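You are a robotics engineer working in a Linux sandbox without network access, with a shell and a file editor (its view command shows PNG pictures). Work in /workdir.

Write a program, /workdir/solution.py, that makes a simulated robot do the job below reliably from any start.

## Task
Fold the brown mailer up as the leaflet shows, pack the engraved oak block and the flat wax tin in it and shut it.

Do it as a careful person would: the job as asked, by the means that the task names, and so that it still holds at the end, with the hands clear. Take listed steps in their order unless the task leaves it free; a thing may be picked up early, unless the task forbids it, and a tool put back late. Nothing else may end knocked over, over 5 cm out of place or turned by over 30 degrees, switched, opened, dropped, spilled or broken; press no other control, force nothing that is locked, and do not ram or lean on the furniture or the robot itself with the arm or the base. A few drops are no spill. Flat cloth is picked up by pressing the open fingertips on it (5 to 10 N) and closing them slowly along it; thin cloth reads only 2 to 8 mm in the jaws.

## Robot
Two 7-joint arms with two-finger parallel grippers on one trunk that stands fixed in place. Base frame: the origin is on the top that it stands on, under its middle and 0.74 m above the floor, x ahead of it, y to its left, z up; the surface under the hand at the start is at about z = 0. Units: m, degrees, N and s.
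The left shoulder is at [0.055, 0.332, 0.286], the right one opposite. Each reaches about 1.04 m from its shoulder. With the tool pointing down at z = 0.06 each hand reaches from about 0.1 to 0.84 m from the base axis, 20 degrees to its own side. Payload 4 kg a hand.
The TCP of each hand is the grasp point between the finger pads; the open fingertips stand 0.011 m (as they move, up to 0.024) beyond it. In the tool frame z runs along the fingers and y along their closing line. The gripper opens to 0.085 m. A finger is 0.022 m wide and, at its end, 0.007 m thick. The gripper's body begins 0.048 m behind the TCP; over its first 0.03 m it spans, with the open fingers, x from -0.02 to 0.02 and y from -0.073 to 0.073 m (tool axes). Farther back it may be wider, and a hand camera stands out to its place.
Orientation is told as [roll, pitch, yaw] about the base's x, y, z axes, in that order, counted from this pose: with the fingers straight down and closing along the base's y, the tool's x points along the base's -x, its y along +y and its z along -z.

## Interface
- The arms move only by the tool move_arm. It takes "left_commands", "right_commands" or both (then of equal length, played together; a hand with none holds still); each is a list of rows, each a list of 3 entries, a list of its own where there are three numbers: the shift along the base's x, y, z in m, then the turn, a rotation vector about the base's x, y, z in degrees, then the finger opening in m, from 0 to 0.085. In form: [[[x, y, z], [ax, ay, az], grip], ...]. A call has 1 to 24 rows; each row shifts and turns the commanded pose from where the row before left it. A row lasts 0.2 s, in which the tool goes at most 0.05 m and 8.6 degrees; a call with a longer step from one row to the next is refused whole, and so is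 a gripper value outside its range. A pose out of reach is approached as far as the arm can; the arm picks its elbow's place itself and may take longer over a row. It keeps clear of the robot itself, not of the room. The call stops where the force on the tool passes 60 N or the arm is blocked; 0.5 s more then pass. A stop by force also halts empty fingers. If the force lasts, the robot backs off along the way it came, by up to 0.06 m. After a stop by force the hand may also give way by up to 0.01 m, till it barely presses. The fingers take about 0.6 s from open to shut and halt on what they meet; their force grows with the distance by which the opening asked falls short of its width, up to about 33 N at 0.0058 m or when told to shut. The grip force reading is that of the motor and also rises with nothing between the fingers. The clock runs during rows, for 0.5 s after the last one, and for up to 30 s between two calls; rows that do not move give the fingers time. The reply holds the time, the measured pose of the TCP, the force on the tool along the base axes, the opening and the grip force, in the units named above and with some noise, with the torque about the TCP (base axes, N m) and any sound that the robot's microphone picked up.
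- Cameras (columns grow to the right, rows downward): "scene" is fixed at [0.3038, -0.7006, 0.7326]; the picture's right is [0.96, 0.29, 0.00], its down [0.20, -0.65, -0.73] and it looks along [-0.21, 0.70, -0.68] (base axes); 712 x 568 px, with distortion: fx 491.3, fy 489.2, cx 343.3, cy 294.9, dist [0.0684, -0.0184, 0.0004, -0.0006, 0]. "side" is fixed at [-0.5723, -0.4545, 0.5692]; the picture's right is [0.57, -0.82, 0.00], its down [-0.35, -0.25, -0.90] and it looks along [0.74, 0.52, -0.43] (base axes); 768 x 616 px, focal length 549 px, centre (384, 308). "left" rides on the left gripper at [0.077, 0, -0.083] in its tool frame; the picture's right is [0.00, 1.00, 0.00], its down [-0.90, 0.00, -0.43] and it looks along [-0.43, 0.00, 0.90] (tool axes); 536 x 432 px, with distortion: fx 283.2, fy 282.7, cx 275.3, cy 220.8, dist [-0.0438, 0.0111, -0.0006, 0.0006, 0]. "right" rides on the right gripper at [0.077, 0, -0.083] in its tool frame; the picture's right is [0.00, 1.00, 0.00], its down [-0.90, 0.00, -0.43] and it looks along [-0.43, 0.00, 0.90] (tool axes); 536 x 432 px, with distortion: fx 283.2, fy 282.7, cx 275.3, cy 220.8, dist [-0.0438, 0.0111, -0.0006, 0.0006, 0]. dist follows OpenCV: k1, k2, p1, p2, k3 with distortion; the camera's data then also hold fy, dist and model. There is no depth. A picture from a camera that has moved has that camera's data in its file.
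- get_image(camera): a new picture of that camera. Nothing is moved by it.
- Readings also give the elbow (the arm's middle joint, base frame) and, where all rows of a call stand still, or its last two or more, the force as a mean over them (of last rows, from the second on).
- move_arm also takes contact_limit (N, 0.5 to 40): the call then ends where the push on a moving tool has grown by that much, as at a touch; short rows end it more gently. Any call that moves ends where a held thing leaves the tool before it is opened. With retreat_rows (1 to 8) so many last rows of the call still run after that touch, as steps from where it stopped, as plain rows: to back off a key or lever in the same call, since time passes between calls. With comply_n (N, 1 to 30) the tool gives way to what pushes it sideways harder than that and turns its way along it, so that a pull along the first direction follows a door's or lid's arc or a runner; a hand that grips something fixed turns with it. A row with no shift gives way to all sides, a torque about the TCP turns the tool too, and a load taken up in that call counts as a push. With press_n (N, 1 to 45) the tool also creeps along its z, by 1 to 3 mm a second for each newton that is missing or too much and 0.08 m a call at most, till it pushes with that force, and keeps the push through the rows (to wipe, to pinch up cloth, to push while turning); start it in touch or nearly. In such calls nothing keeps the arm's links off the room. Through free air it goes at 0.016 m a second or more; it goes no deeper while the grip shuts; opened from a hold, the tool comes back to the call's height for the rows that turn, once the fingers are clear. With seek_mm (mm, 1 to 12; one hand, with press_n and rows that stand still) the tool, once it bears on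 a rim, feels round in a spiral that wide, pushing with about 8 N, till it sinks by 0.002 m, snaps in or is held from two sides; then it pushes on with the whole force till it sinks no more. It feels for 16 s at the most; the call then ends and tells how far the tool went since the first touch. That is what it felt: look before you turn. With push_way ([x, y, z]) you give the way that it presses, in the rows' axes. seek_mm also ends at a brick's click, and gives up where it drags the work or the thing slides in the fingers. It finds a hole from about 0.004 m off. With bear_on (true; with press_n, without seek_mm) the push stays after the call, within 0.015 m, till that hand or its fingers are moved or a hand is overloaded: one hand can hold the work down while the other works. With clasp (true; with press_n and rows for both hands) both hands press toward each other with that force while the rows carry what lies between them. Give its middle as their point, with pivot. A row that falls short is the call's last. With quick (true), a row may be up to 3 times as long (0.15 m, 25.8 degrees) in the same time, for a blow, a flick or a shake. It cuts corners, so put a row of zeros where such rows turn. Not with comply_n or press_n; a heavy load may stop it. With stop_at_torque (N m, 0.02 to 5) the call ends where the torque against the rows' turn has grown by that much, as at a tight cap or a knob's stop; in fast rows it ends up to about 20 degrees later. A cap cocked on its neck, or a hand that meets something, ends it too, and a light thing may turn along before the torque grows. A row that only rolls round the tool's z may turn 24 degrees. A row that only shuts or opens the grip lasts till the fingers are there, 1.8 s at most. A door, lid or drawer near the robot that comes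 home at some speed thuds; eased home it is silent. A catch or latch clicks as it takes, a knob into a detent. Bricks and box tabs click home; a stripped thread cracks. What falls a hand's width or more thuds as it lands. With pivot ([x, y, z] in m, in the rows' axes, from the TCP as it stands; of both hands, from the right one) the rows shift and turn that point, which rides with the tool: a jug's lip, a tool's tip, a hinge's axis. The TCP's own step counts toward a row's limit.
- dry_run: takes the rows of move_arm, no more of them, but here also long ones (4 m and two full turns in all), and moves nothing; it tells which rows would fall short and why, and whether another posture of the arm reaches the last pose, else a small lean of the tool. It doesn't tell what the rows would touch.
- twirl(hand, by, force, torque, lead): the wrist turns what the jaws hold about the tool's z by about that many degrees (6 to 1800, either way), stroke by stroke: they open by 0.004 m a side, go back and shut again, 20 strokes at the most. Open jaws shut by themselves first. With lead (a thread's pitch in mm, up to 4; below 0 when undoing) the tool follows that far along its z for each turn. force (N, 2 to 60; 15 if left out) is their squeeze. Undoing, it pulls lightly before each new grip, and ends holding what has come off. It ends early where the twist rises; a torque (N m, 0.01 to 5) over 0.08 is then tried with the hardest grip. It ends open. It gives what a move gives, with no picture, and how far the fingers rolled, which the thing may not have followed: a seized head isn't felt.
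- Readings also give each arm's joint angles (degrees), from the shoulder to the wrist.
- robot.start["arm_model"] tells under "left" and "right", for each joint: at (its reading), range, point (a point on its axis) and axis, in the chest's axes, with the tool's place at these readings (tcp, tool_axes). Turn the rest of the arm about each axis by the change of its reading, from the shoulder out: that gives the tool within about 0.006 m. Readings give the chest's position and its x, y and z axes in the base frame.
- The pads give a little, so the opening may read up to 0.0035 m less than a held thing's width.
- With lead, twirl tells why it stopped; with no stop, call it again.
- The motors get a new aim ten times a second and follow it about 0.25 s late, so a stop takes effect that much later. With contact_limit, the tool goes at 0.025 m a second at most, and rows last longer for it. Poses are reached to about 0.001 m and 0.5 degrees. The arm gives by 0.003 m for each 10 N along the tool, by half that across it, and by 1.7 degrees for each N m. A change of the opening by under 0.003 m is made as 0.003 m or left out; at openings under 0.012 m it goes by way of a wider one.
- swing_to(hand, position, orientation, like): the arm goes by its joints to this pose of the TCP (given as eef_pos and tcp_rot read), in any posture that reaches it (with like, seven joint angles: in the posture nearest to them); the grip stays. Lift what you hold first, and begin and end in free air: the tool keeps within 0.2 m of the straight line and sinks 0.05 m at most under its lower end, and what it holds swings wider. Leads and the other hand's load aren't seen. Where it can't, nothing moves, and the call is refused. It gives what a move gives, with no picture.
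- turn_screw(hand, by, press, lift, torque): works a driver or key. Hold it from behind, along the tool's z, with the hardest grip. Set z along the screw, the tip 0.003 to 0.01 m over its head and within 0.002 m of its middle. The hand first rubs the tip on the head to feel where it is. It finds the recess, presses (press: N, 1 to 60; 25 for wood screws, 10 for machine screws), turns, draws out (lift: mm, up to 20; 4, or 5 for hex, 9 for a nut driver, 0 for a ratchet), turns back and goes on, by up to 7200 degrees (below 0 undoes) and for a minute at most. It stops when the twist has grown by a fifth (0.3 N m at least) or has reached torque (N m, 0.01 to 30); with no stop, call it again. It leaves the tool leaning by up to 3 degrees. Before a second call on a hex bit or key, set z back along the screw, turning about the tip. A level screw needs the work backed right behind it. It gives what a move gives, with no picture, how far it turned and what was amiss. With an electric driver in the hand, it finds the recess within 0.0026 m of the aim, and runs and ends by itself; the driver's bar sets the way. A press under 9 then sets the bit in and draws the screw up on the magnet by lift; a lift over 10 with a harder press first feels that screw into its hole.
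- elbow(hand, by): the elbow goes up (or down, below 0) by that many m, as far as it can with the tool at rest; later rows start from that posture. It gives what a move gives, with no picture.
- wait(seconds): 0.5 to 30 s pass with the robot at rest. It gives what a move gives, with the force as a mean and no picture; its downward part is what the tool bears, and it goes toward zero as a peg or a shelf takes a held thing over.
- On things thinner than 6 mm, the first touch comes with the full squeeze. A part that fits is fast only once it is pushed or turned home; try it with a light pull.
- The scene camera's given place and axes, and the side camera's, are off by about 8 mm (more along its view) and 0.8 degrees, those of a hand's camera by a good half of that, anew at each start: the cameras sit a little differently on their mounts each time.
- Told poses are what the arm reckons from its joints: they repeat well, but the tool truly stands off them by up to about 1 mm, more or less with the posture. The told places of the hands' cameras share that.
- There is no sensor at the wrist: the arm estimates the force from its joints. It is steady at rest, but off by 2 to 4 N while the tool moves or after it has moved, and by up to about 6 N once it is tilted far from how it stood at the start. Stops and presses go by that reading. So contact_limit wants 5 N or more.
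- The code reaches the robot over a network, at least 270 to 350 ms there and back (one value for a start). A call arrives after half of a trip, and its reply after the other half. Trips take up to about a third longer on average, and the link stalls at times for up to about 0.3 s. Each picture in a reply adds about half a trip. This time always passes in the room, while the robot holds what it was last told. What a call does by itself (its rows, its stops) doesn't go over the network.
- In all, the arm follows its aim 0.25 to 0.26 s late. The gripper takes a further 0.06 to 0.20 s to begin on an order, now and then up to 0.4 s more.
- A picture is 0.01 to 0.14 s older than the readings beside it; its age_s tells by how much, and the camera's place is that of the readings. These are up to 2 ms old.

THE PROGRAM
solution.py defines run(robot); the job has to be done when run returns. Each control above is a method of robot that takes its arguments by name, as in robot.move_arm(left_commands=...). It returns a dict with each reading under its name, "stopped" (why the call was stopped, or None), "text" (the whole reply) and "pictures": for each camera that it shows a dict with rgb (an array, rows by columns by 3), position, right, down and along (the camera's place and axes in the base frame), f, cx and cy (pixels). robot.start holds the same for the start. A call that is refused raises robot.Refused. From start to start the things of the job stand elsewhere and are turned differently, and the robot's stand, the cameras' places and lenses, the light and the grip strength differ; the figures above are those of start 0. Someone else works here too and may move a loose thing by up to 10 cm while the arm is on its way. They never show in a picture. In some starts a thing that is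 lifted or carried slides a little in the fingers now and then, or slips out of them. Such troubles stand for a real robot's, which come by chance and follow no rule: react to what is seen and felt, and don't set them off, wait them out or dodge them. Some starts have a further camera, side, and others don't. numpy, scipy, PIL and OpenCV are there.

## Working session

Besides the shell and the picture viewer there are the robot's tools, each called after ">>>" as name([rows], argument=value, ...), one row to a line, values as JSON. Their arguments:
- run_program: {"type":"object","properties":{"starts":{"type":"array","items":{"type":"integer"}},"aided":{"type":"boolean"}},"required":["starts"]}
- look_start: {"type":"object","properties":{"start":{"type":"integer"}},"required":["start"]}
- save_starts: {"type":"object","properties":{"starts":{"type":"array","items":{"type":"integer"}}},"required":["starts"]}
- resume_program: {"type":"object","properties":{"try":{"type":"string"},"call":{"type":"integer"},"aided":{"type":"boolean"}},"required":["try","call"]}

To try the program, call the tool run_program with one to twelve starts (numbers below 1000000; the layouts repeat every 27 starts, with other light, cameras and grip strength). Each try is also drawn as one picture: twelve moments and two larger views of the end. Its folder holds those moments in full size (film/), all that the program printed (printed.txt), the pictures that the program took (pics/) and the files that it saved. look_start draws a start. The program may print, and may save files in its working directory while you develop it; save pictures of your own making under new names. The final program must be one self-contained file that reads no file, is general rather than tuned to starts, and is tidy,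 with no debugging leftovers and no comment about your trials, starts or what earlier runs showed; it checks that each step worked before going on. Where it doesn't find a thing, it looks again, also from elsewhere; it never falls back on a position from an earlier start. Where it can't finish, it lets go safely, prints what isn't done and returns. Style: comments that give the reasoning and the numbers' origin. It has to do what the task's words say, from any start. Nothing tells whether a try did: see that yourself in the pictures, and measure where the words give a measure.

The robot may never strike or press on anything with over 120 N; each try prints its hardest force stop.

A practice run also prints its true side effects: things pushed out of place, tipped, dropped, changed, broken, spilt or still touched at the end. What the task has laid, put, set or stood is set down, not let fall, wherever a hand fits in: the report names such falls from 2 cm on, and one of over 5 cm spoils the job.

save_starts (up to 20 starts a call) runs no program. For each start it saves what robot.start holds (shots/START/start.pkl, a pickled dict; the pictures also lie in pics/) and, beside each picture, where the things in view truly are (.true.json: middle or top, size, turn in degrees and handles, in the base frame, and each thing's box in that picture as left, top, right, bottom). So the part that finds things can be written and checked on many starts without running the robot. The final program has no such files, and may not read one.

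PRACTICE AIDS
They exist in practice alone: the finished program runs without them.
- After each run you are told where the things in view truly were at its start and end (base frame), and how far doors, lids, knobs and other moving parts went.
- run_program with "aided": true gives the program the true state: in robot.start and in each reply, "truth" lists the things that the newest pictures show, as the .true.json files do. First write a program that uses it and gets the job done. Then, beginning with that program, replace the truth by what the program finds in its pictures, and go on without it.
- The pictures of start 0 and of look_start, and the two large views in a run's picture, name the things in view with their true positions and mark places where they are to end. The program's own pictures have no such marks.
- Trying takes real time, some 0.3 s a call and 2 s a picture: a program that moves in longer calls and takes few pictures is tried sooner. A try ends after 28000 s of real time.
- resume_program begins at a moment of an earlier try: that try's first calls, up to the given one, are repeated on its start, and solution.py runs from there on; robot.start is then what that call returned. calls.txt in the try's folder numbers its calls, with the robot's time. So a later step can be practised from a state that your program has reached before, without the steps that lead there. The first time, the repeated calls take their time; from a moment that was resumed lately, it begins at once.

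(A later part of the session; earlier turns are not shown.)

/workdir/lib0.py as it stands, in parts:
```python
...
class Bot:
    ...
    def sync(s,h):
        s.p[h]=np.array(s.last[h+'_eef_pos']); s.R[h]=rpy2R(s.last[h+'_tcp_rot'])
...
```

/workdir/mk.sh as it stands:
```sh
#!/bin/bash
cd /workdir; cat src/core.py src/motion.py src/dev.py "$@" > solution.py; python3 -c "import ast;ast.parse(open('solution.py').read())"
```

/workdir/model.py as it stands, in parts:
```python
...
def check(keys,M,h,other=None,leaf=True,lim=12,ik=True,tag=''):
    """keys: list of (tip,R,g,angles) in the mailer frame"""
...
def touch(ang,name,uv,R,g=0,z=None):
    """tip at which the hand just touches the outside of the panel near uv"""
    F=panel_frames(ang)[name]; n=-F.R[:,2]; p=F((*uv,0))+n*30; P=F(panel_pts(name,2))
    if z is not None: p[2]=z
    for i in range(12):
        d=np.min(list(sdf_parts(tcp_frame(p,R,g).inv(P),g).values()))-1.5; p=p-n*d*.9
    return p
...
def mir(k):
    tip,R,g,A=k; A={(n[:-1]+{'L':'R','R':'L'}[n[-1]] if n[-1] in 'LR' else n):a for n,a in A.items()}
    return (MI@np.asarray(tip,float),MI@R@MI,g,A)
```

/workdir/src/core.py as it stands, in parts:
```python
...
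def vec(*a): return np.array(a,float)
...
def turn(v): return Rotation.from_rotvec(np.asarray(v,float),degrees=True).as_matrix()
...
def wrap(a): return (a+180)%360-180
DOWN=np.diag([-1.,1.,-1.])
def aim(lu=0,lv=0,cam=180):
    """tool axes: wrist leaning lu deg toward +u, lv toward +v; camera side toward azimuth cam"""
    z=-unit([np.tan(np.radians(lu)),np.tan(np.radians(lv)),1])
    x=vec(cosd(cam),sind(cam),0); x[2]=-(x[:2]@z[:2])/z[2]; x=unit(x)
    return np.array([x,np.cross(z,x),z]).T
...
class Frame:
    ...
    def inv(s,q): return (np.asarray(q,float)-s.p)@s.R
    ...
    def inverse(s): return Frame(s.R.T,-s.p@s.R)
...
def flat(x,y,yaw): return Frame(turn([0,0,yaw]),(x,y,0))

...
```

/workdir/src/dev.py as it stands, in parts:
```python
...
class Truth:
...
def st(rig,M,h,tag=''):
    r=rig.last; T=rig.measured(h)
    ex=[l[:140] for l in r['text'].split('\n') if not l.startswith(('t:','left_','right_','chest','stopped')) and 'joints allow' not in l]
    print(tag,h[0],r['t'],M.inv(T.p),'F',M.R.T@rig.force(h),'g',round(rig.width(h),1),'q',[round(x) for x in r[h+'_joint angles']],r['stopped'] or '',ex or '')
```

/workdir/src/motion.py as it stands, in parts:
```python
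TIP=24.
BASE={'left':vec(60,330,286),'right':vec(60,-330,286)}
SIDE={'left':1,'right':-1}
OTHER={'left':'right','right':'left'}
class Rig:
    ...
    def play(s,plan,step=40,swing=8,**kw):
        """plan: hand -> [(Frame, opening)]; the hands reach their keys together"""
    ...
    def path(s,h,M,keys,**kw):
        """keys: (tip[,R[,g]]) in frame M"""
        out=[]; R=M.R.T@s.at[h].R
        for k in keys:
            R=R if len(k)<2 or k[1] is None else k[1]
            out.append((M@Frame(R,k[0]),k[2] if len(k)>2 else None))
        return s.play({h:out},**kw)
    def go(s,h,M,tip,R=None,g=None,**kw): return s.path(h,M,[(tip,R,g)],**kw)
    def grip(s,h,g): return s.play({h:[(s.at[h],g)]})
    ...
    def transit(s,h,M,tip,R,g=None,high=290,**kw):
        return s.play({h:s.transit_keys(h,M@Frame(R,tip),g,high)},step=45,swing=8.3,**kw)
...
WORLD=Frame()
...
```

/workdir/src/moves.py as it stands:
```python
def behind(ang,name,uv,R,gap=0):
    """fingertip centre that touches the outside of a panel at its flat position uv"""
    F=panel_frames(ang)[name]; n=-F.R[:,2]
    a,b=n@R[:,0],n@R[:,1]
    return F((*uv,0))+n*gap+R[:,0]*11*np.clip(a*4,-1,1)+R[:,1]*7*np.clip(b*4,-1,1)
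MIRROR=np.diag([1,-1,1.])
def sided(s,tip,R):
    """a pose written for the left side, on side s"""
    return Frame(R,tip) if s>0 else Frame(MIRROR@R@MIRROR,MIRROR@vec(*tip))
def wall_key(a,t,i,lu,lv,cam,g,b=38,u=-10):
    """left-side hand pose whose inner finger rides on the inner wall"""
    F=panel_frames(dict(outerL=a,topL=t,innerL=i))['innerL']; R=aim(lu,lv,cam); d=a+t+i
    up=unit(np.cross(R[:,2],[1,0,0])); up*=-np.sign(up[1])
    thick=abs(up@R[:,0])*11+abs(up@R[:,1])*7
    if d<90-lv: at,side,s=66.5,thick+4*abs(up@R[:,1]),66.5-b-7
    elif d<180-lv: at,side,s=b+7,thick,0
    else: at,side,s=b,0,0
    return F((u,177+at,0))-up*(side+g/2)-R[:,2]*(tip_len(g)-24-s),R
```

```bash
cd /workdir; cat >> src/moves.py <<'E'
def pinch_front(r,h,M,s,v=-45):
    """hand h grips the front wall on the side away from s"""
    P=lambda u,z:sided(s,(u,v,z),aim(0,0,-90))
    r.transit(h,M,P(-68,95).p,P(0,0).R,55,high=130)
    r.path(h,M,[(P(-66,40).p,),(P(-61.4,6).p,)]); r.grip(h,0)
    return M.inverse()@r.at[h]
def hand(r,h,M,s,keys,**kw):
    return r.play({h:[(M@sided(s,k[:3],aim(*k[3:6])),k[6] if len(k)>6 else None) for k in keys]},**kw)
E
cat > e4.py <<'E'
def run(robot):
    r=Rig(robot); T=Truth(r); M=flat(154.4,134.6,24); h='left'; o='right'; s=1
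    r.path(h,M,[((235,0,35),aim(20,0,0)),((285,0,45),aim(0,0,0)),((285,0,290),)])
    r.sync(o); r.go(o,M,(-30,0,100)); M=T('free',o)
    G=pinch_front(r,o,M,s); st(r,M,o); M=T('pinched',o); G=M.inverse()@r.at[o]
    N=flat(205,-54,0); r.play({o:[(N@G,0)]},step=15,swing=4); st(r,N,o); M=T('moved','scene')
    r.transit(h,M,(-88,144,90),aim(0,0,30)); st(r,M,h)
    K=[(-86,144,32,0,0,30),(-76,144,32,0,0,30),(-54,145,32,0,0,30),(-30,131,32,0,0,30),(-17,113,32,0,6,30),(-15,93,32,0,9,30),(-25,72,32,0,12,30)]
    hand(r,h,M,s,K[:5],step=15); st(r,M,h); T('90',h)
    hand(r,h,M,s,K[5:],step=15); st(r,M,h); robot.wait(seconds=4); T('140',h)
    hand(r,h,M,s,K[-2:3:-1]+[(-17,140,32,0,0,30)],step=15); T('free',h)
    hand(r,h,M,s,[(0,205,40,10,10,50),(60,215,35,12,30,90),(135,190,25,5,40,110),(135,125,18,0,40,110)]); st(r,M,h); T('behind','scene')
    K=[(115,125,18,0,40,110),(96,132,22,4,40,110),(77,142,26,8,38,110),(51,142,28,14,33,100),(32,132,30,15,28,90),(20,112,31,12,22,90),(18,93,31,6,17,90),(25,72,30,2,12,90)]
    hand(r,h,M,s,K[:3],step=15); st(r,M,h); T('0','scene')
    hand(r,h,M,s,K[3:6],step=15); st(r,M,h); T('90','scene')
    hand(r,h,M,s,K[6:],step=15); st(r,M,h); robot.wait(seconds=4); T('140','scene')
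    hand(r,h,M,s,K[-2:4:-1]+[(15,150,40,12,15,90)],step=15); robot.wait(seconds=.5); T('free','scene')
E
./mk.sh src/moves.py e4.py
```

```text
(no output)
```

>>> resume_program(try="025_start0", call=79, aided=true)

```text
start 0: the program ran to its end; ended at 210 s after 30 calls; force stops 0; side effects: sample mailer is still touched; sample mailer front is still touched; picture: runs/026_start0/film.png
truly, at the start (base frame, m): brown mailer middle [0.201, 0.155, 0.002], turned -99.0 degrees; engraved oak block middle [0.17, 0.595, 0.01], turned 96.0 degrees; brown mailer inside top [0.205, 0.154, 0.003], turned -99.0 degrees; flat wax tin middle [0.037, -0.109, 0.01], turned -10.0 degrees; brown mailer right lid wing middle [0.37, 0.01, 0.002], turned to 0.0 degrees (shut 90.0, open 0.0); brown mailer lid middle [0.388, 0.126, 0.002], turned to -0.0 degrees (shut 90.0, open 0.0); brown mailer right back ear middle [0.274, 0.014, 0.002], turned to 0.0 degrees (shut 90.0, open 0.0); brown mailer back wall middle [0.296, 0.14, 0.002], turned to -0.0 degrees (shut 90.0, open 0.0); brown mailer tuck flap middle [0.476, 0.112, 0.002], turned to -0.0 degrees (shut 90.0, open 0.0); brown mailer left lid wing middle [0.406, 0.241, 0.002], turned to 0.0 degrees (shut 90.0, open 0.0); brown mailer right outer wall middle [0.18, 0.019, 0.002], turned to 0.0 degrees (shut 90.0, open 0.0); brown mailer right wall top middle [0.175, -0.017, 0.002], turned to 0.0 degrees (shut 90.0, open 0.0); brown mailer left back ear middle [0.314, 0.266, 0.002], turned to 0.0 degrees (shut 90.0, open 0.0); brown mailer right inner wall middle [0.169, -0.053, 0.002], turned to 0.0 degrees (shut 90.0, open 0.0); mailer leaflet middle [0.431, -0.262, 0.133], turned -95.0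 degrees; brown mailer left outer wall middle [0.223, 0.29, 0.002], turned to 0.0 degrees (shut 90.0, open 0.0)
truly, at the end (base frame, m): brown mailer middle [0.209, -0.055, 0.002], turned -92.0 degrees; engraved oak block middle [0.17, 0.595, 0.01], turned 96.0 degrees; brown mailer inside top [0.213, -0.055, 0.003], turned -92.0 degrees; flat wax tin middle [0.037, -0.109, 0.01], turned -10.0 degrees; brown mailer front wall middle [0.147, -0.053, 0.035], turned to 88.9 degrees (shut 90.0, open 0.0); brown mailer left wall top middle [0.216, 0.119, 0.002], turned to 0.1 degrees (shut 90.0, open 0.0); brown mailer left outer wall middle [0.214, 0.082, 0.002], turned to 0.0 degrees (shut 90.0, open 0.0); brown mailer left back ear middle [0.253, 0.051, 0.037], turned to 73.4 degrees (shut 90.0, open 0.0); brown mailer left inner wall middle [0.217, 0.155, 0.002], turned to -0.0 degrees (shut 90.0, open 0.0); brown mailer right front ear middle [0.142, -0.18, 0.034], turned to 0.0 degrees (shut 90.0, open 0.0); brown mailer left front ear middle [0.178, 0.05, 0.034], turned to 82.3 degrees (shut 90.0, open 0.0); brown mailer right outer wall middle [0.203, -0.192, 0.002], turned to 0.2 degrees (shut 90.0, open 0.0); brown mailer left lid wing middle [0.317, 0.044, 0.123], turned to 62.3 degrees (shut 90.0, open 0.0); brown mailer back wall middle [0.275, -0.058, 0.035], turned to 81.9 degrees (shut 90.0, open 0.0); brown mailer right wall top middle [0.202, -0.229, 0.002], turned to -0.0 degrees (shut 90.0, open 0.0); brown mailer right back ear middle [0.288, -0.179, 0.031], turned to -40.5 degrees (shut 90.0, open 0.0)
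truly, parts that move: brown mailer right lid wing turns from 90 (shut) to 0 (open) degrees: 0 at the start, 0 to 0.1 on the way, 0.1 at the end; brown mailer lid turns from 90 (shut) to 0 (open) degrees: -0 at the start, -81.4 to -0 on the way, -43.5 at the end; brown mailer right back ear turns from 90 (shut) to 0 (open) degrees: 0 at the start, -74.3 to 0.1 on the way, -40.5 at the end; brown mailer back wall turns from 90 (shut) to 0 (open) degrees: -0 at the start, -0 to 160 on the way, 81.9 at the end; brown mailer tuck flap turns from 90 (shut) to 0 (open) degrees: -0 at the start, -1.3 to -0 on the way, -1.2 at the end; brown mailer left lid wing turns from 90 (shut) to 0 (open) degrees: 0 at the start, 0 to 108.8 on the way, 62.3 at the end; brown mailer right outer wall turns from 90 (shut) to 0 (open) degrees: 0 at the start, 0 to 0.5 on the way, 0.2 at the end; brown mailer right wall top turns from 90 (shut) to 0 (open) degrees: 0 at the start, -0.1 to 0 on the way, -0 at the end
TRUE free (array([154.6, 134.6]), 24, 'z', 0.002, 'tilt', 0) back=87 bearL=-41 bearR=-41 front=76 lid=-42 tuck=-1
 r 165.6 [-60.  -44.6   3.1] F [-1.1 -3.2 18.9] g 2.9 q [110, 44, 42, 116, -49, 38, -102]  
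TRUE pinched (array([156.4, 135.8]), 24, 'z', 0.002, 'tilt', 0) back=85 bearR=-41 front=90 lid=-42 tuck=-1
 r 169.6 [-60.5 -41.    2.9] F [ 0.9  6.2 22.9] g 3.3 q [90, 32, 27, 145, -72, 14, -86]  
TRUE moved (array([205.8, -47.6]), 0, 'z', 0.002, 'tilt', 0) back=82 bearL=-39 bearR=-41 front=89 lid=-45
 l 174.4 [-86.2 143.6  90.1] F [ 0.8 -3.1  0.5] g 0.0 q [59, 13, -18, 138, 8, 30, -114]  
 l 178.2 [-16.3 112.4  32.3] F [ 1.5 -0.8 -0.7] g 0.0 q [50, 26, -14, 139, 17, 11, -108]  
TRUE 90 (array([205.8, -48.4]), 0, 'z', 0.002, 'tilt', 0) back=82 bearL=-39 bearR=-41 fearL=92 front=89
 l 180.6 [-24.3  71.1  31.8] F [ 1.6 -0.8 -0.7] g 0.0 q [52, 28, -14, 138, 15, 4, -109]  
TRUE 140 (array([205.6, -48.6]), 0, 'z', 0.002, 'tilt', 0) back=82 bearL=-39 bearR=-41 fearL=142 front=89
TRUE free (array([205.6, -48.6]), 0, 'z', 0.002, 'tilt', 0) back=82 bearL=-39 bearR=-41 fearL=82 front=89
 l 192.6 [135.4 124.5  18. ] F [-1.1 -2.7  0.4] g 0.0 q [-28, 60, -51, 136, -20, -6, -89]  
TRUE behind (array([205.6, -48.6]), 0, 'z', 0.002, 'tilt', 0) back=82 bearL=-39 fearL=82 front=89 lid=-45
 l 195.3 [ 78.  141.3  26.6] F [ 0.  -3.   0.2] g 0.0 q [-28, 56, -50, 140, -22, -1, -89]  
TRUE 0 (array([205.6, -49. ]), 0, 'z', 0.002, 'tilt', 0) back=87 bearL=-2 bearR=-41 fearL=82 front=89
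 l 197.9 [ 21.4 113.2  31.2] F [ 3.6  6.2 -0.5] g 0.0 q [4, 38, -37, 138, -26, 7, -97]  
TRUE 90 (array([207.8, -53.6]), -2, 'z', 0.002, 'tilt', 0) back=92 bearL=80 bearR=-41 fearL=82 front=89 wingL=14
 l 200.3 [24.6 72.2 30.5] F [0.9 3.8 0.6] g 0.0 q [45, 29, -9, 133, -29, 11, -114]  
TRUE 140 (array([209.4, -55.4]), -2, 'z', 0.002, 'tilt', 0) back=82 bearL=127 fearL=82 front=89 lid=-44 wingL=109
TRUE free (array([208.8, -55.2]), -2, 'z', 0.002, 'tilt', 0) back=82 bearL=73 bearR=-40 fearL=82 front=89 wingL=62
```

```bash
cd /workdir; cat > t2.py <<'E'
from model import *
exec(open('src/moves.py').read())
A0=dict(front=90,back=83,lid=-43,bearL=-41,bearR=-41)
H=mir(((-61.4,-45,4),aim(0,0,-90),3,A0))
for x0,rows in((198,((-41,3,42,105),(-20,6,42,100),(0,9,40,90))),(232,((0,4,40,90),(30,8,34,75),(60,8,28,62),(90,5,22,60),(115,2,16,60),(140,0,12,60)))):
  K=[]
  for a,lu,lv,c in rows:
    A=dict(A0,fearL=82,bearL=a); R=aim(lu,lv,c); K.append((touch(A,'bearL',(61.4+(18 if a<10 else 28),148 if a<0 else 143),R),R,0,A))
  check([mir(k) for k in K],flat(x0,54 if x0<200 else 66,0),'right',H,tag='back ear')
E
python3 t2.py | tail -19
```

```text
== back ear right
[140 -97  10] W299 12 47 -1 135 79 -42 169 | hand/leaflet -42, base/wingR -12, coup/bearR -0
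[  98 -139   15] W264 45 64 59 143 89 -92 175 | hand/leaflet -9, fol/bearR 0, spr/bearR 5
[  78 -143   18] W258 -33 66 -58 141 110 12 158 | fol/bearR 0, spr/bearR 6, hand/leaflet 8, pad/outerR 11
== back ear right
[  79 -143   17] W272 7 45 -1 140 -99 40 3 | hand/leaflet -16, fol/bearR 0, spr/bearR 5, pad/outerR 12
[  56 -144   30] W275 13 38 -1 139 -88 34 -3 | fol/bearR 0, hand/leaflet 2
[  34 -132   33] W273 22 33 -1 140 -86 28 -3 | pad/bearR 0, drv/wingR 7
[  22 -113   35] W278 34 30 -1 139 -84 20 -14 | pad/bearR 1, fol/fearR 10
[ 20 -95  35] W300 49 28 4 135 -66 16 -42 | fol/bearR 1, coup/bearR 11, fol/fearR 12
[ 28 -75  34] W330 60 29 11 130 -48 18 -65 | fol/bearR 0, kn/bearR 8
```

```bash
cd /workdir; cat >> src/moves.py <<'E'
def stand(s,x,y): return flat(x,-s*y,0)
def carry(r,h,G,N): r.play({h:[(N@G,0)]},step=15,swing=4); return N
def let_go(r,h,M,s):
    r.grip(h,40); p=M.inv(r.at[h].p); r.go(h,M,(p[0]-4,p[1],100))
def ears(r,T,s,G):
    h='left' if s>0 else 'right'; o=OTHER[h]; n='L' if s>0 else 'R'
    M=carry(r,o,G,stand(s,205,54))
    P=sided(s,(-88,144,90),aim(0,0,30)); r.transit(h,M,P.p,P.R,0); st(r,M,h); T('',h)
    K=[(-86,144,32,0,0,30),(-76,144,32,0,0,30),(-54,145,32,0,0,30),(-30,131,32,0,0,30),(-17,113,32,0,6,30),(-15,93,32,0,9,30),(-26,71,32,0,12,30)]
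    hand(r,h,M,s,K,step=15); st(r,M,h); r.robot.wait(seconds=4); T('140',h)
    hand(r,h,M,s,K[-2:3:-1]+[(-15,135,32,0,0,30),(-10,140,100,0,0,30)],step=20); T('free',h)
    K=[(195,50,(60,205,100,14,15,70)),(183,48,(117,200,70,3,26,90)),(183,48,(117,190,26,0,27,90)),(183,48,(117,136,24,0,28,90)),
       (200,54,(98,140,24,0,29,90)),(220,60,(78,142,26,3,30,88)),(232,66,(55,144,30,7,30,75)),(232,66,(34,132,33,8,28,62)),(232,66,(22,113,35,5,22,60)),
       (232,66,(20,95,35,2,16,60)),(232,66,(29,71,34,0,12,60))]
    def both(K,**kw):
        r.play({h:[(stand(s,x,y)@sided(s,k[:3],aim(*k[3:])),0) for x,y,k in K],o:[(stand(s,x,y)@G,0) for x,y,k in K]},**kw); return stand(s,*K[-1][:2])
    M=both(K[:4],step=25); st(r,M,h); T('hook','scene')
    M=both(K[4:9],step=15); st(r,M,h); T('90','scene')
    M=both(K[9:],step=15); st(r,M,h); r.robot.wait(seconds=4); T('140','scene')
    hand(r,h,M,s,[K[-2][2],K[-3][2],(10,140,40,10,15,60),(0,150,130,10,10,60)],step=20); T('free',h)
    return M
E
cat > e4.py <<'E'
def run(robot):
    r=Rig(robot); T=Truth(r); M=flat(154.4,134.6,24); h='left'; o='right'
    r.path(h,M,[((235,0,35),aim(20,0,0)),((285,0,45),aim(0,0,0)),((285,0,290),)]); r.go(h,WORLD,(330,330,290))
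    r.go(o,M,(-30,0,60)); r.sync(o); r.go(o,M,(-30,0,100)); M=T('free',o)
    G=pinch_front(r,o,M,1); st(r,M,o); M=T('pinched',o); G=M.inverse()@r.at[o]
    M=carry(r,o,G,stand(-1,205,54)); let_go(r,o,M,1); T('moved',o)
    r.transit(o,WORLD,(230,-200,290),aim(0,0,-30),0)
    G=pinch_front(r,h,M,-1); st(r,M,h); M=T('pinched',h); G=M.inverse()@r.at[h]
    M=ears(r,T,-1,G)
    r.transit(o,WORLD,(230,-250,290),aim(0,0,-30),0)
    M=carry(r,h,G,stand(1,205,54)); let_go(r,h,M,-1); M=T('moved',h)
    r.transit(h,WORLD,(230,200,290),aim(0,0,30),0)
    G=pinch_front(r,o,M,1); st(r,M,o); M=T('pinched',o); G=M.inverse()@r.at[o]
    M=ears(r,T,1,G); robot.wait(seconds=.5); T('end','scene')
E
./mk.sh src/moves.py e4.py
```

```text
(no output)
```

>>> resume_program(try="025_start0", call=79, aided=true)

```text
start 0: the program ran to its end; ended at 286 s after 65 calls; force stops 0; side effects: sample mailer is still touched; sample mailer front is still touched; picture: runs/027_start0/film.png
truly, at the start (base frame, m): brown mailer middle [0.201, 0.155, 0.002], turned -99.0 degrees; engraved oak block middle [0.17, 0.595, 0.01], turned 96.0 degrees; brown mailer inside top [0.205, 0.154, 0.003], turned -99.0 degrees; flat wax tin middle [0.037, -0.109, 0.01], turned -10.0 degrees; brown mailer right lid wing middle [0.37, 0.01, 0.002], turned to 0.0 degrees (shut 90.0, open 0.0); brown mailer lid middle [0.388, 0.126, 0.002], turned to -0.0 degrees (shut 90.0, open 0.0); brown mailer right back ear middle [0.274, 0.014, 0.002], turned to 0.0 degrees (shut 90.0, open 0.0); brown mailer back wall middle [0.296, 0.14, 0.002], turned to -0.0 degrees (shut 90.0, open 0.0); brown mailer tuck flap middle [0.476, 0.112, 0.002], turned to -0.0 degrees (shut 90.0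, open 0.0); brown mailer left lid wing middle [0.406, 0.241, 0.002], turned to 0.0 degrees (shut 90.0, open 0.0); brown mailer right outer wall middle [0.18, 0.019, 0.002], turned to 0.0 degrees (shut 90.0, open 0.0); brown mailer right wall top middle [0.175, -0.017, 0.002], turned to 0.0 degrees (shut 90.0, open 0.0); brown mailer left back ear middle [0.314, 0.266, 0.002], turned to 0.0 degrees (shut 90.0, open 0.0); brown mailer right inner wall middle [0.169, -0.053, 0.002], turned to 0.0 degrees (shut 90.0, open 0.0); mailer leaflet middle [0.431, -0.262, 0.133], turned -95.0 degrees; brown mailer left outer wall middle [0.223, 0.29, 0.002], turned to 0.0 degrees (shut 90.0, open 0.0)
truly, at the end (base frame, m): brown mailer middle [0.233, -0.068, 0.006], turned -90.0 degrees; engraved oak block middle [0.17, 0.595, 0.01], turned 96.0 degrees; brown mailer inside top [0.237, -0.068, 0.008], turned -90.0 degrees; flat wax tin middle [0.037, -0.109, 0.01], turned -10.0 degrees; brown mailer front wall middle [0.171, -0.069, 0.04], turned to 89.7 degrees (shut 90.0, open 0.0); brown mailer right front ear middle [0.198, -0.172, 0.034], turned to 84.7 degrees (shut 90.0, open 0.0); brown mailer left lid wing middle [0.334, 0.043, 0.126], turned to 8.2 degrees (shut 90.0, open 0.0); brown mailer right outer wall middle [0.232, -0.205, 0.002], turned to 2.7 degrees (shut 90.0, open 0.0); brown mailer left back ear middle [0.29, 0.057, 0.045], turned to 11.4 degrees (shut 90.0, open 0.0); brown mailer left front ear middle [0.199, 0.033, 0.043], turned to 83.7 degrees (shut 90.0, open 0.0); brown mailer back wall middle [0.295, -0.07, 0.04], turned to 88.4 degrees (shut 90.0, open 0.0); brown mailer left outer wall middle [0.233, 0.069, 0.008], turned to -7.6 degrees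 (shut 90.0, open 0.0); brown mailer right wall top middle [0.232, -0.242, 0.002], turned to 0.6 degrees (shut 90.0, open 0.0); brown mailer left wall top middle [0.234, 0.105, 0.005], turned to 1.1 degrees (shut 90.0, open 0.0); brown mailer right back ear middle [0.301, -0.197, 0.032], turned to -13.3 degrees (shut 90.0, open 0.0); brown mailer left inner wall middle [0.234, 0.142, 0.003], turned to 1.1 degrees (shut 90.0, open 0.0)
truly, parts that move: brown mailer right lid wing turns from 90 (shut) to 0 (open) degrees: 0 at the start, -3.7 to 1.1 on the way, 1 at the end; brown mailer lid turns from 90 (shut) to 0 (open) degrees: -0 at the start, -44.2 to -0 on the way, -44 at the end; brown mailer right back ear turns from 90 (shut) to 0 (open) degrees: 0 at the start, -51.4 to 0 on the way, -13.3 at the end; brown mailer back wall turns from 90 (shut) to 0 (open) degrees: -0 at the start, -0 to 138.5 on the way, 88.4 at the end; brown mailer tuck flap turns from 90 (shut) to 0 (open) degrees: -0 at the start, -1.3 to -0 on the way, -1.3 at the end; brown mailer left lid wing turns from 90 (shut) to 0 (open) degrees: 0 at the start, -18.9 to 8.2 on the way, 8.2 at the end; brown mailer right outer wall turns from 90 (shut) to 0 (open) degrees: 0 at the start, -4.2 to 4.9 on the way, 2.7 at the end; brown mailer right wall top turns from 90 (shut) to 0 (open) degrees: 0 at the start, 0 to 1 on the way, 0.6 at the end
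, 0.002, 'tilt', 0) back=86 bearR=-51 fearR=85 front=90 lid=-44
 r 214.6 [  25.2 -114.7   35.9] F [  9.2 -14.6   0.5] g 0.0 q [8, 36, -36, 138, -35, 1, -63]  
TRUE 90 (array([226. ,  70.2]), -1, 'z', 0.002, 'tilt', 0) back=137 bearR=-2 fearR=85 front=91 lid=-41 outerR=-2 wingR=-2
 r 216.9 [ 32.6 -83.4  40.8] F [ 18.9 -53.8  11.2] g 0.0 q [44, 28, -5, 131, -35, 12, -73]  
TRUE 140 (array([223.2, 105.6]), 3, 'z', 0.005, 'tilt', 2) back=138 bearR=-1 fearR=85 front=91 lid=-38 outerL=2 outerR=-4 wingR=-3
TRUE free (array([231.8,  82. ]), 0, 'z', 0.004, 'tilt', 1) back=88 bearL=-39 bearR=-13 fearR=85 front=90 outerL=1 wingR=1
TRUE moved (array([205.4, -37.8]), 0, 'z', 0.002, 'tilt', 0) back=86 bearL=-39 bearR=-13 fearR=85 front=76 lid=-40
 r 245.6 [-63.  -42.6   6.1] F [ 0.5 -0.7  1.2] g 2.9 q [73, 30, 1, 140, -2, 9, -160]  
TRUE pinched (array([203.8, -38. ]), 0, 'z', 0.002, 'tilt', 0) back=84 bearL=-39 bearR=-13 fearR=85 front=90 lid=-42
 l 250.8 [-86.2 142.9  89.5] F [ 1.9 -0.7  0.3] g 0.0 q [-60, -22, -118, 136, -32, 38, -64]  
TRUE  (array([205.2, -53. ]), 0, 'z', 0.002, 'tilt', 0) back=82 bearL=-39 bearR=-13 fearR=85 front=90
 l 255.3 [-24.   70.   31.5] F [ 1.  -0.7 -0.8] g 0.0 q [-97, -30, -148, 137, -73, 23, -17]  
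TRUE 140 (array([205.2, -53.6]), 0, 'z', 0.002, 'tilt', 0) back=82 bearL=-39 bearR=-13 fearL=144 fearR=85 front=90
TRUE free (array([205.2, -53.8]), 0, 'z', 0.002, 'tilt', 0) back=82 bearL=-38 bearR=-13 fearL=84 fearR=85 front=90
 l 268.7 [118.2 136.   23.4] F [-0.4 -1.9  0.4] g 0.0 q [-132, -43, -133, 141, -91, 57, -14]  
TRUE hook (array([183.8, -47.2]), 0, 'z', 0.002, 'tilt', 0) back=82 bearL=-38 fearL=84 fearR=85 front=90 lid=-44
 l 272.2 [ 32.7 122.1  38.8] F [12.  23.   8.4] g 0.0 q [-118, -36, -133, 139, -84, 48, -9]  
TRUE 90 (array([228.4, -80.8]), -3, 'z', 0.009, 'tilt', 4) back=111 bearL=42 bearR=-13 fearL=84 fearR=85 front=91 innerL=4 outerL=-18 outerR=4 topL=10 wingL=-19
 l 274.6 [53.4 88.2 39.1] F [19.3 32.7 12. ] g 0.0 q [-101, -36, -132, 129, -72, 36, -38]  
TRUE 140 (array([ 225.6, -103.2]), -11, 'z', 0.01, 'tilt', 5) back=111 bearL=43 bearR=-13 fearL=84 fearR=85 front=91 innerL=5 outerL=-19 outerR=5 topL=10 wingL=-16
TRUE free (array([232.6, -68.2]), 0, 'z', 0.006, 'tilt', 3) back=88 bearL=11 bearR=-13 fearL=84 fearR=85 front=90 innerL=1 outerL=-8 outerR=3 topL=1 wingL=8
TRUE end (array([232.6, -68. ]), 0, 'z', 0.006, 'tilt', 3) back=88 bearL=11 bearR=-13 fearL=84 fearR=85 front=90 innerL=1 outerL=-8 outerR=3 topL=1 wingL=8
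```

```bash
cd /workdir; head -16 runs/027_start0/printed.txt | cut -c1-230; python3 - <<'E'
import cv2,glob,numpy as np
f=sorted(glob.glob('/workdir/runs/027_start0/pics/*_scene.png'))[-7:-1]
I=[cv2.resize(cv2.imread(x)[170:430,270:590],None,fx=1.4,fy=1.4,interpolation=cv2.INTER_CUBIC) for x in f]
cv2.imwrite('/workdir/v/a.png',np.vstack([np.hstack(I[:3]),np.hstack(I[3:])]))
E
```

```text
TRUE free (array([154.6, 134.6]), 24, 'z', 0.002, 'tilt', 0) back=87 bearL=-41 bearR=-41 front=76 lid=-42 tuck=-1
 r 168.3 [-61.  -43.1   6. ] F [ 0.2 -0.5  3.9] g 2.9 q [110, 44, 41, 116, -46, 38, -104]  
TRUE pinched (array([155.6, 134.6]), 24, 'z', 0.002, 'tilt', 0) back=84 bearR=-41 front=90 lid=-43 tuck=-1
TRUE moved (array([203.4,  54.8]), 0, 'z', 0.002, 'tilt', 0) back=82 bearL=-40 bearR=-41 front=76 lid=-44
 l 185.6 [-59.8  43.7   6. ] F [ 0.6 -1.6  0.2] g 2.9 q [-83, -36, -135, 142, -69, 26, -82]  
TRUE pinched (array([206.8,  54.8]), 0, 'z', 0.002, 'tilt', 0) back=82 bearL=-40 bearR=-40 front=90 lid=-44
 r 190.8 [ -88.3 -142.2   89.4] F [ 0.3 -0.2 -1. ] g 0.0 q [126, 19, 62, 139, -30, 35, -71]  
TRUE  (array([204.8,  54. ]), 0, 'z', 0.002, 'tilt', 0) back=82 bearL=-39 bearR=-39 front=90
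 r 195.3 [-26.1 -69.5  31.5] F [ 1.4 -2.5 -1.9] g 0.0 q [85, 28, 27, 139, -77, 18, -18]  
TRUE 140 (array([204.6,  54. ]), 0, 'z', 0.002, 'tilt', 0) back=82 bearL=-39 bearR=-39 fearR=146 front=90
TRUE free (array([204.8,  54. ]), 0, 'z', 0.002, 'tilt', 0) back=82 bearL=-39 bearR=-39 fearR=85 front=90
 r 211.1 [ 119.1 -134.9   24.3] F [ 5.7 -5.1  2.1] g 0.0 q [-14, 46, -48, 142, -41, -10, -70]  
TRUE hook (array([180.6,  49.8]), 0, 'z', 0.002, 'tilt', 0) back=86 bearR=-51 fearR=85 front=90 lid=-44
 r 214.6 [  25.2 -114.7   35.9] F [  9.2 -14.6   0.5] g 0.0 q [8, 36, -36, 138, -35, 1, -63]  
TRUE 90 (array([226. ,  70.2]), -1, 'z', 0.002, 'tilt', 0) back=137 bearR=-2 fearR=85 front=91 lid=-41 outerR=-2 wingR=-2
 r 216.9 [ 32.6 -83.4  40.8] F [ 18.9 -53.8  11.2] g 0.0 q [44, 28, -5, 131, -35, 12, -73]  
```

View /workdir/v/a.png

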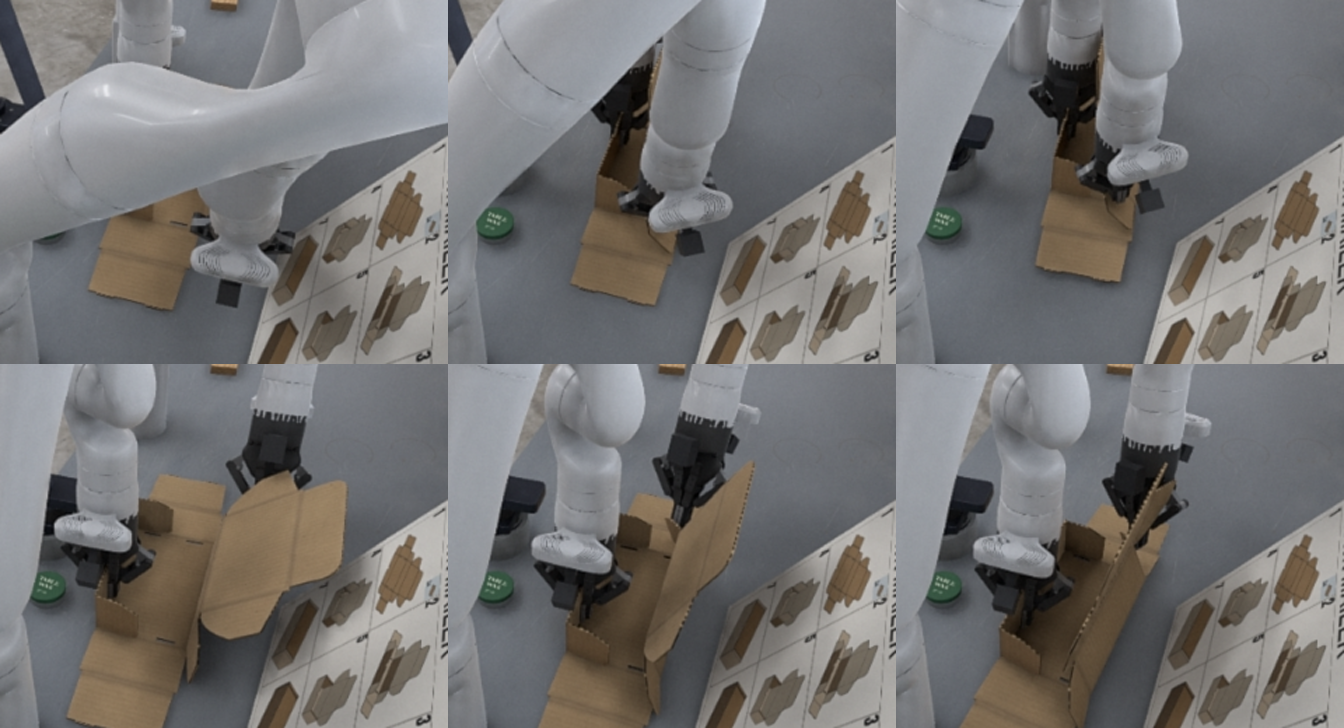

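```bash
cd /workdir; python3 - <<'E'
s=open('src/moves.py').read()
a=s.index("    K=[(195,50,"); b=s.index("    def both(")
s=s[:a]+'''    K=[(195,50,(60,210,100,14,20,70)),(190,50,(130,200,60,3,36,100)),(190,50,(130,185,18,0,40,100)),(190,50,(130,122,16,0,40,100)),
       (205,54,(98,134,18,0,40,98)),(222,60,(77,142,20,3,39,92)),(232,66,(52,143,24,7,34,78)),(232,66,(32,132,28,8,28,62)),(232,66,(20,113,31,5,22,60)),
       (232,66,(19,93,32,2,16,60)),(232,66,(29,69,32,0,12,60))]
'''+s[b:]
s+='''
def settle(r,h,T=None):
    """go to pose T by the joints, with the elbow on top"""
    T=T or r.at[h]; tcp=T.p-T.R[:,2]*TIP; W=T.p-T.R[:,2]*334-BASE[h]; d=np.linalg.norm(W)
    out=np.degrees(np.arctan2(W[1],W[0]))
    j4=180-np.degrees(np.arccos((421**2+314**2-d*d)/(2*421*314)))
    j2=np.degrees(np.arccos(W[2]/d)-np.arccos((421**2+d*d-314**2)/(2*421*d)))
    j7=wrap(np.degrees(np.arctan2(T.R[1,0],T.R[0,0]))-out)
    like=[-SIDE[h]*out,j2,0,j4,0,180-j2-j4,-SIDE[h]*j7]
    r.last=r.robot.swing_to(hand=h,position=list(tcp/1000),orientation=list(Rotation.from_matrix(T.R@DOWN).as_euler('xyz',degrees=True)),like=[float(x) for x in like])
    r.at[h]=T; print('like',np.round(like),r.last[h+'_joint angles'])
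WALL=((12,2,2,20,28,75,0),(25,8,6,20,28,55,0),(40,10,8,18,28,35,0),(55,12,10,15,26,15,0),(72,15,13,10,25,0,0),(90,17,15,6,25,0,15),(91,30,28,6,25,0,40),(91,45,43,6,25,0,55),(91,60,58,4,22,0,48),(91,70,68,2,17,0,40),(91,80,78,0,10,0,27),(91,87,85,0,3,0,17))
def side_wall(r,T,s,G):
    h='left' if s>0 else 'right'; o=OTHER[h]; M=carry(r,o,G,stand(s,232,66))
    def rolled(a):
        R=turn([s*a,0,0]); p=vec(0,-s*103.2,0); return M@Frame(R,p-R@p)
    P=sided(s,(0,275,60),aim(20,20,75)); r.transit(h,M,P.p,P.R,0,high=200)
    r.play({o:[(rolled(6.5)@G,0)]},swing=2); T('rolled',h)
    K=[sided(s,*wall_key(*k,u=0)) for k in WALL]; P=sided(s,*wall_key(0,0,0,20,28,75,0,u=0)); P=rolled(6.5)@P; up=P.p[2]
    r.play({h:[(Frame(P.R,P.p+vec(0,s*25,0)),0),(P,0)]},step=15); st(r,M,h); T('under',h)
    ro=[6.5,5,2.5]+[0]*9
    def part(i,j): r.play({h:[(rolled(ro[k])@K[k],WALL[k][6]) for k in range(i,j)],o:[(rolled(ro[k])@G,0) for k in range(i,j)]},step=14); st(r,M,h); T(str(WALL[j-1][:3]),h)
    for i,j in((0,3),(3,6),(6,8),(8,10),(10,11),(11,12)): part(i,j)
    r.go(h,M,(0,s*99,28),sided(s,(0,0,0),aim(0,0,0)).R,14); r.grip(h,0); st(r,M,h); T('pinched',h)
    r.grip(h,45); st(r,M,h); r.go(h,M,(0,s*99,130)); T('free',h); T('free','scene')
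'''
open('src/moves.py','w').write(s)
E
cat > e4.py <<'E'
def run(robot):
    r=Rig(robot); T=Truth(r); M=flat(154.4,134.6,24); h='left'; o='right'
    r.path(h,M,[((235,0,35),aim(20,0,0)),((285,0,45),aim(0,0,0)),((285,0,290),)]); settle(r,h,Frame(aim(0,0,20),(330,250,250)))
    r.go(o,M,(-30,0,60)); r.sync(o); r.go(o,M,(-30,0,100)); M=T('free',o)
    G=pinch_front(r,o,M,1); st(r,M,o); M=T('pinched',o); G=M.inverse()@r.at[o]
    M=ears(r,T,1,G); settle(r,h); robot.wait(seconds=.5); side_wall(r,T,1,G)
E
./mk.sh src/moves.py e4.py
```

```text
(no output)
```

>>> resume_program(try="025_start0", call=79, aided=true)

```text
start 0: the program ran to its end; ended at 248 s after 54 calls; force stops 0; side effects: sample mailer front is still touched; picture: runs/028_start0/film.png
truly, at the start (base frame, m): brown mailer middle [0.201, 0.155, 0.002], turned -99.0 degrees; engraved oak block middle [0.17, 0.595, 0.01], turned 96.0 degrees; brown mailer inside top [0.205, 0.154, 0.003], turned -99.0 degrees; flat wax tin middle [0.037, -0.109, 0.01], turned -10.0 degrees; brown mailer right lid wing middle [0.37, 0.01, 0.002], turned to 0.0 degrees (shut 90.0, open 0.0); brown mailer lid middle [0.388, 0.126, 0.002], turned to -0.0 degrees (shut 90.0, open 0.0); brown mailer right back ear middle [0.274, 0.014, 0.002], turned to 0.0 degrees (shut 90.0, open 0.0); brown mailer back wall middle [0.296, 0.14, 0.002], turned to -0.0 degrees (shut 90.0, open 0.0); brown mailer tuck flap middle [0.476, 0.112, 0.002], turned to -0.0 degrees (shut 90.0, open 0.0); brown mailer left lid wing middle [0.406, 0.241, 0.002], turned to 0.0 degrees (shut 90.0, open 0.0); brown mailer right outer wall middle [0.18, 0.019, 0.002], turned to 0.0 degrees (shut 90.0, open 0.0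); brown mailer right wall top middle [0.175, -0.017, 0.002], turned to 0.0 degrees (shut 90.0, open 0.0); brown mailer left back ear middle [0.314, 0.266, 0.002], turned to 0.0 degrees (shut 90.0, open 0.0); brown mailer right inner wall middle [0.169, -0.053, 0.002], turned to 0.0 degrees (shut 90.0, open 0.0); mailer leaflet middle [0.431, -0.262, 0.133], turned -95.0 degrees; brown mailer left outer wall middle [0.223, 0.29, 0.002], turned to 0.0 degrees (shut 90.0, open 0.0)
truly, at the end (base frame, m): brown mailer middle [0.234, -0.063, 0.002], turned -91.0 degrees; engraved oak block middle [0.17, 0.595, 0.01], turned 96.0 degrees; brown mailer inside top [0.238, -0.063, 0.003], turned -91.0 degrees; flat wax tin middle [0.037, -0.109, 0.01], turned -10.0 degrees; brown mailer front wall middle [0.172, -0.063, 0.035], turned to 89.6 degrees (shut 90.0, open 0.0); brown mailer right front ear middle [0.171, -0.19, 0.034], turned to 0.0 degrees (shut 90.0, open 0.0); brown mailer right outer wall middle [0.232, -0.2, 0.002], turned to 0.6 degrees (shut 90.0, open 0.0); brown mailer left front ear middle [0.201, 0.04, 0.034], turned to 84.8 degrees (shut 90.0, open 0.0); brown mailer left back ear middle [0.273, 0.04, 0.037], turned to 81.8 degrees (shut 90.0, open 0.0); brown mailer left lid wing middle [0.352, 0.053, 0.106], turned to -0.2 degrees (shut 90.0, open 0.0); brown mailer back wall middle [0.299, -0.064, 0.035], turned to 83.4 degrees (shut 90.0, open 0.0); brown mailer right wall top middle [0.232, -0.237, 0.002], turned to -0.0 degrees (shut 90.0, open 0.0); brown mailer left outer wall middle [0.235, 0.074, 0.002], turned to 0.5 degrees (shut 90.0, open 0.0); brown mailer lid middle [0.35, -0.065, 0.106], turned to -44.8 degrees (shut 90.0, open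 0.0); brown mailer right back ear middle [0.314, -0.186, 0.032], turned to -36.6 degrees (shut 90.0, open 0.0); brown mailer left wall top middle [0.236, 0.111, 0.002], turned to -0.0 degrees (shut 90.0, open 0.0)
truly, parts that move: brown mailer right lid wing turns from 90 (shut) to 0 (open) degrees: 0 at the start, 0 to 0.1 on the way, 0.1 at the end; brown mailer lid turns from 90 (shut) to 0 (open) degrees: -0 at the start, -44.8 to -0 on the way, -44.8 at the end; brown mailer right back ear turns from 90 (shut) to 0 (open) degrees: 0 at the start, -41.4 to 0 on the way, -36.6 at the end; brown mailer back wall turns from 90 (shut) to 0 (open) degrees: -0 at the start, -0 to 87.6 on the way, 83.4 at the end; brown mailer tuck flap turns from 90 (shut) to 0 (open) degrees: -0 at the start, -1.2 to -0 on the way, -1.2 at the end; brown mailer left lid wing turns from 90 (shut) to 0 (open) degrees: 0 at the start, -0.2 to 0.1 on the way, -0.2 at the end; brown mailer right outer wall turns from 90 (shut) to 0 (open) degrees: 0 at the start, 0 to 0.8 on the way, 0.6 at the end; brown mailer right wall top turns from 90 (shut) to 0 (open) degrees: 0 at the start, 0 to 0 on the way, -0 at the end
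array([231.6, -66.2]), 0, 'z', 0.002, 'tilt', 0) back=88 bearL=88 fearL=85 front=90 lid=-44
 l 201.3 [29.6 68.5 32.6] F [-0.1 -0.6  0.5] g 0.0 q [57, 30, 7, 128, -42, 16, -72]  
TRUE 140 (array([232.2, -66.6]), 0, 'z', 0.002, 'tilt', 0) back=82 bearL=144 fearL=85 front=90 lid=-44
TRUE free (array([232.4, -66.6]), 0, 'z', 0.002, 'tilt', 0) back=82 bearL=84 bearR=-40 fearL=85 front=90
like [ 39.  13.   0. 127.   0.  40. -99.] [27.4, 13.9, -14.3, 126.7, -15.7, 41.7, -89.1]
TRUE rolled (array([231.6, -64.2]), 0, 'z', 0.004, 'tilt', 1) back=82 bearL=84 bearR=-37 fearL=85 front=89
 l 224.1 [ -7.4 245.7  14.8] F [ 0.3 -0.9 -0.7] g 0.0 q [1, 37, -8, 140, -44, 26, -38]  
TRUE under (array([231.6, -64.4]), 0, 'z', 0.004, 'tilt', 1) back=82 bearL=84 bearR=-37 fearL=85 front=89
 l 227.4 [ -5.7 195.8  92.8] F [ 0.2 -0.6 -1.9] g 0.0 q [0, 23, -17, 138, -39, 36, -20]  
TRUE (40, 10, 8) (array([232.2, -62.8]), 0, 'z', 0.002, 'tilt', 0) back=83 bearL=84 bearR=-36 fearL=85 front=90
 l 230.8 [ -0.3  92.  108.3] F [-0.2 -1.2 -0.8] g 15.2 q [12, 20, -33, 136, -39, 18, -7]  
TRUE (90, 17, 15) (array([232.2, -62.8]), 0, 'z', 0.002, 'tilt', 0) back=83 bearL=84 bearR=-37 fearL=85 front=90 lid=-44
 l 233.0 [-0.2 82.1 59.7] F [-1.1 -2.5  0.7] g 54.8 q [12, 32, -38, 138, -42, 4, -3]  
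TRUE (91, 45, 43) (array([232.2, -62.8]), 0, 'z', 0.002, 'tilt', 0) back=83 bearL=84 fearL=85 front=90 lid=-44
 l 235.1 [-1.5 88.2 36.1] F [-2.5 -1.9  1.4] g 40.0 q [34, 30, -19, 136, -43, 5, -7]  
TRUE (91, 70, 68) (array([233.6, -63. ]), -1, 'z', 0.002, 'tilt', 0) back=87 bearL=82 fearL=86 front=90 lid=-45
 l 237.0 [-0.8 93.3 33. ] F [-2.3 -1.3  0.8] g 26.8 q [56, 28, 2, 133, -33, 13, -23]  
TRUE (91, 80, 78) (array([234. , -63.2]), -1, 'z', 0.002, 'tilt', 0) back=86 bearL=83 fearL=87 front=90 lid=-45
 l 238.7 [-0.5 97.5 31.6] F [-1.7 -0.8  1.7] g 16.7 q [70, 30, 16, 128, -26, 23, -33]  
TRUE (91, 87, 85) (array([234.2, -63.2]), -1, 'z', 0.002, 'tilt', 0) back=84 bearL=83 fearL=88 front=90 lid=-45
 l 242.2 [ -0.7 101.1  28.7] F [0.5 1.7 2.3] g 3.3 q [74, 31, 19, 126, -22, 27, -37]  
TRUE pinched (array([233.6, -63.4]), -1, 'z', 0.002, 'tilt', 0) back=84 bearL=86 fearL=92 front=90 lid=-45
 l 245.2 [ -0.6 101.8  28.5] F [ 2.  -2.4  0.1] g 44.9 q [74, 31, 19, 126, -22, 26, -36]  
TRUE free (array([233.8, -63.4]), -1, 'z', 0.002, 'tilt', 0) back=83 bearL=82 bearR=-37 fearL=85 front=90 lid=-45
TRUE free (array([233.8, -63.4]), -1, 'z', 0.002, 'tilt', 0) back=83 bearL=82 bearR=-37 fearL=85 front=90 lid=-45
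```

```bash
cd /workdir; grep -n "" runs/028_start0/calls.txt | sed -n '98,116p' | cut -c1-100; ls runs/028_start0/pics | tail -26 | grep png | tr '\n' ' '; python3 - <<'E'
import cv2,glob,numpy as np
f=sorted(glob.glob('/workdir/runs/028_start0/pics/*_left.png'))
I=[cv2.imread(x) for x in (f[-10],f[-9],f[-5],f[-1])]
cv2.imwrite('/workdir/v/a.png',np.vstack([np.hstack(I[:2]),np.hstack(I[2:])]))
E
```

```text
98:98 195.7 s move_arm
99:99 196.0 s get_image
100:100 199.1 s move_arm
101:101 199.5 s get_image
102:102 201.3 s move_arm
103:103 206.2 s wait
104:104 206.7 s get_image
105:105 210.2 s move_arm
106:106 210.6 s get_image
107:107 212.8 s swing_to
108:108 214.2 s wait
109:109 215.3 s move_arm
110:110 218.8 s move_arm
111:111 221.4 s move_arm
112:112 221.8 s get_image
113:113 224.1 s move_arm
114:114 224.5 s get_image
115:115 227.4 s move_arm
116:116 227.8 s get_image
135_scene.png 137_left.png 144_left.png 146_left.png 148_left.png 151_left.png 153_left.png 155_left.png 157_left.png 159_left.png 162_left.png 166_left.png 167_scene.png 
```

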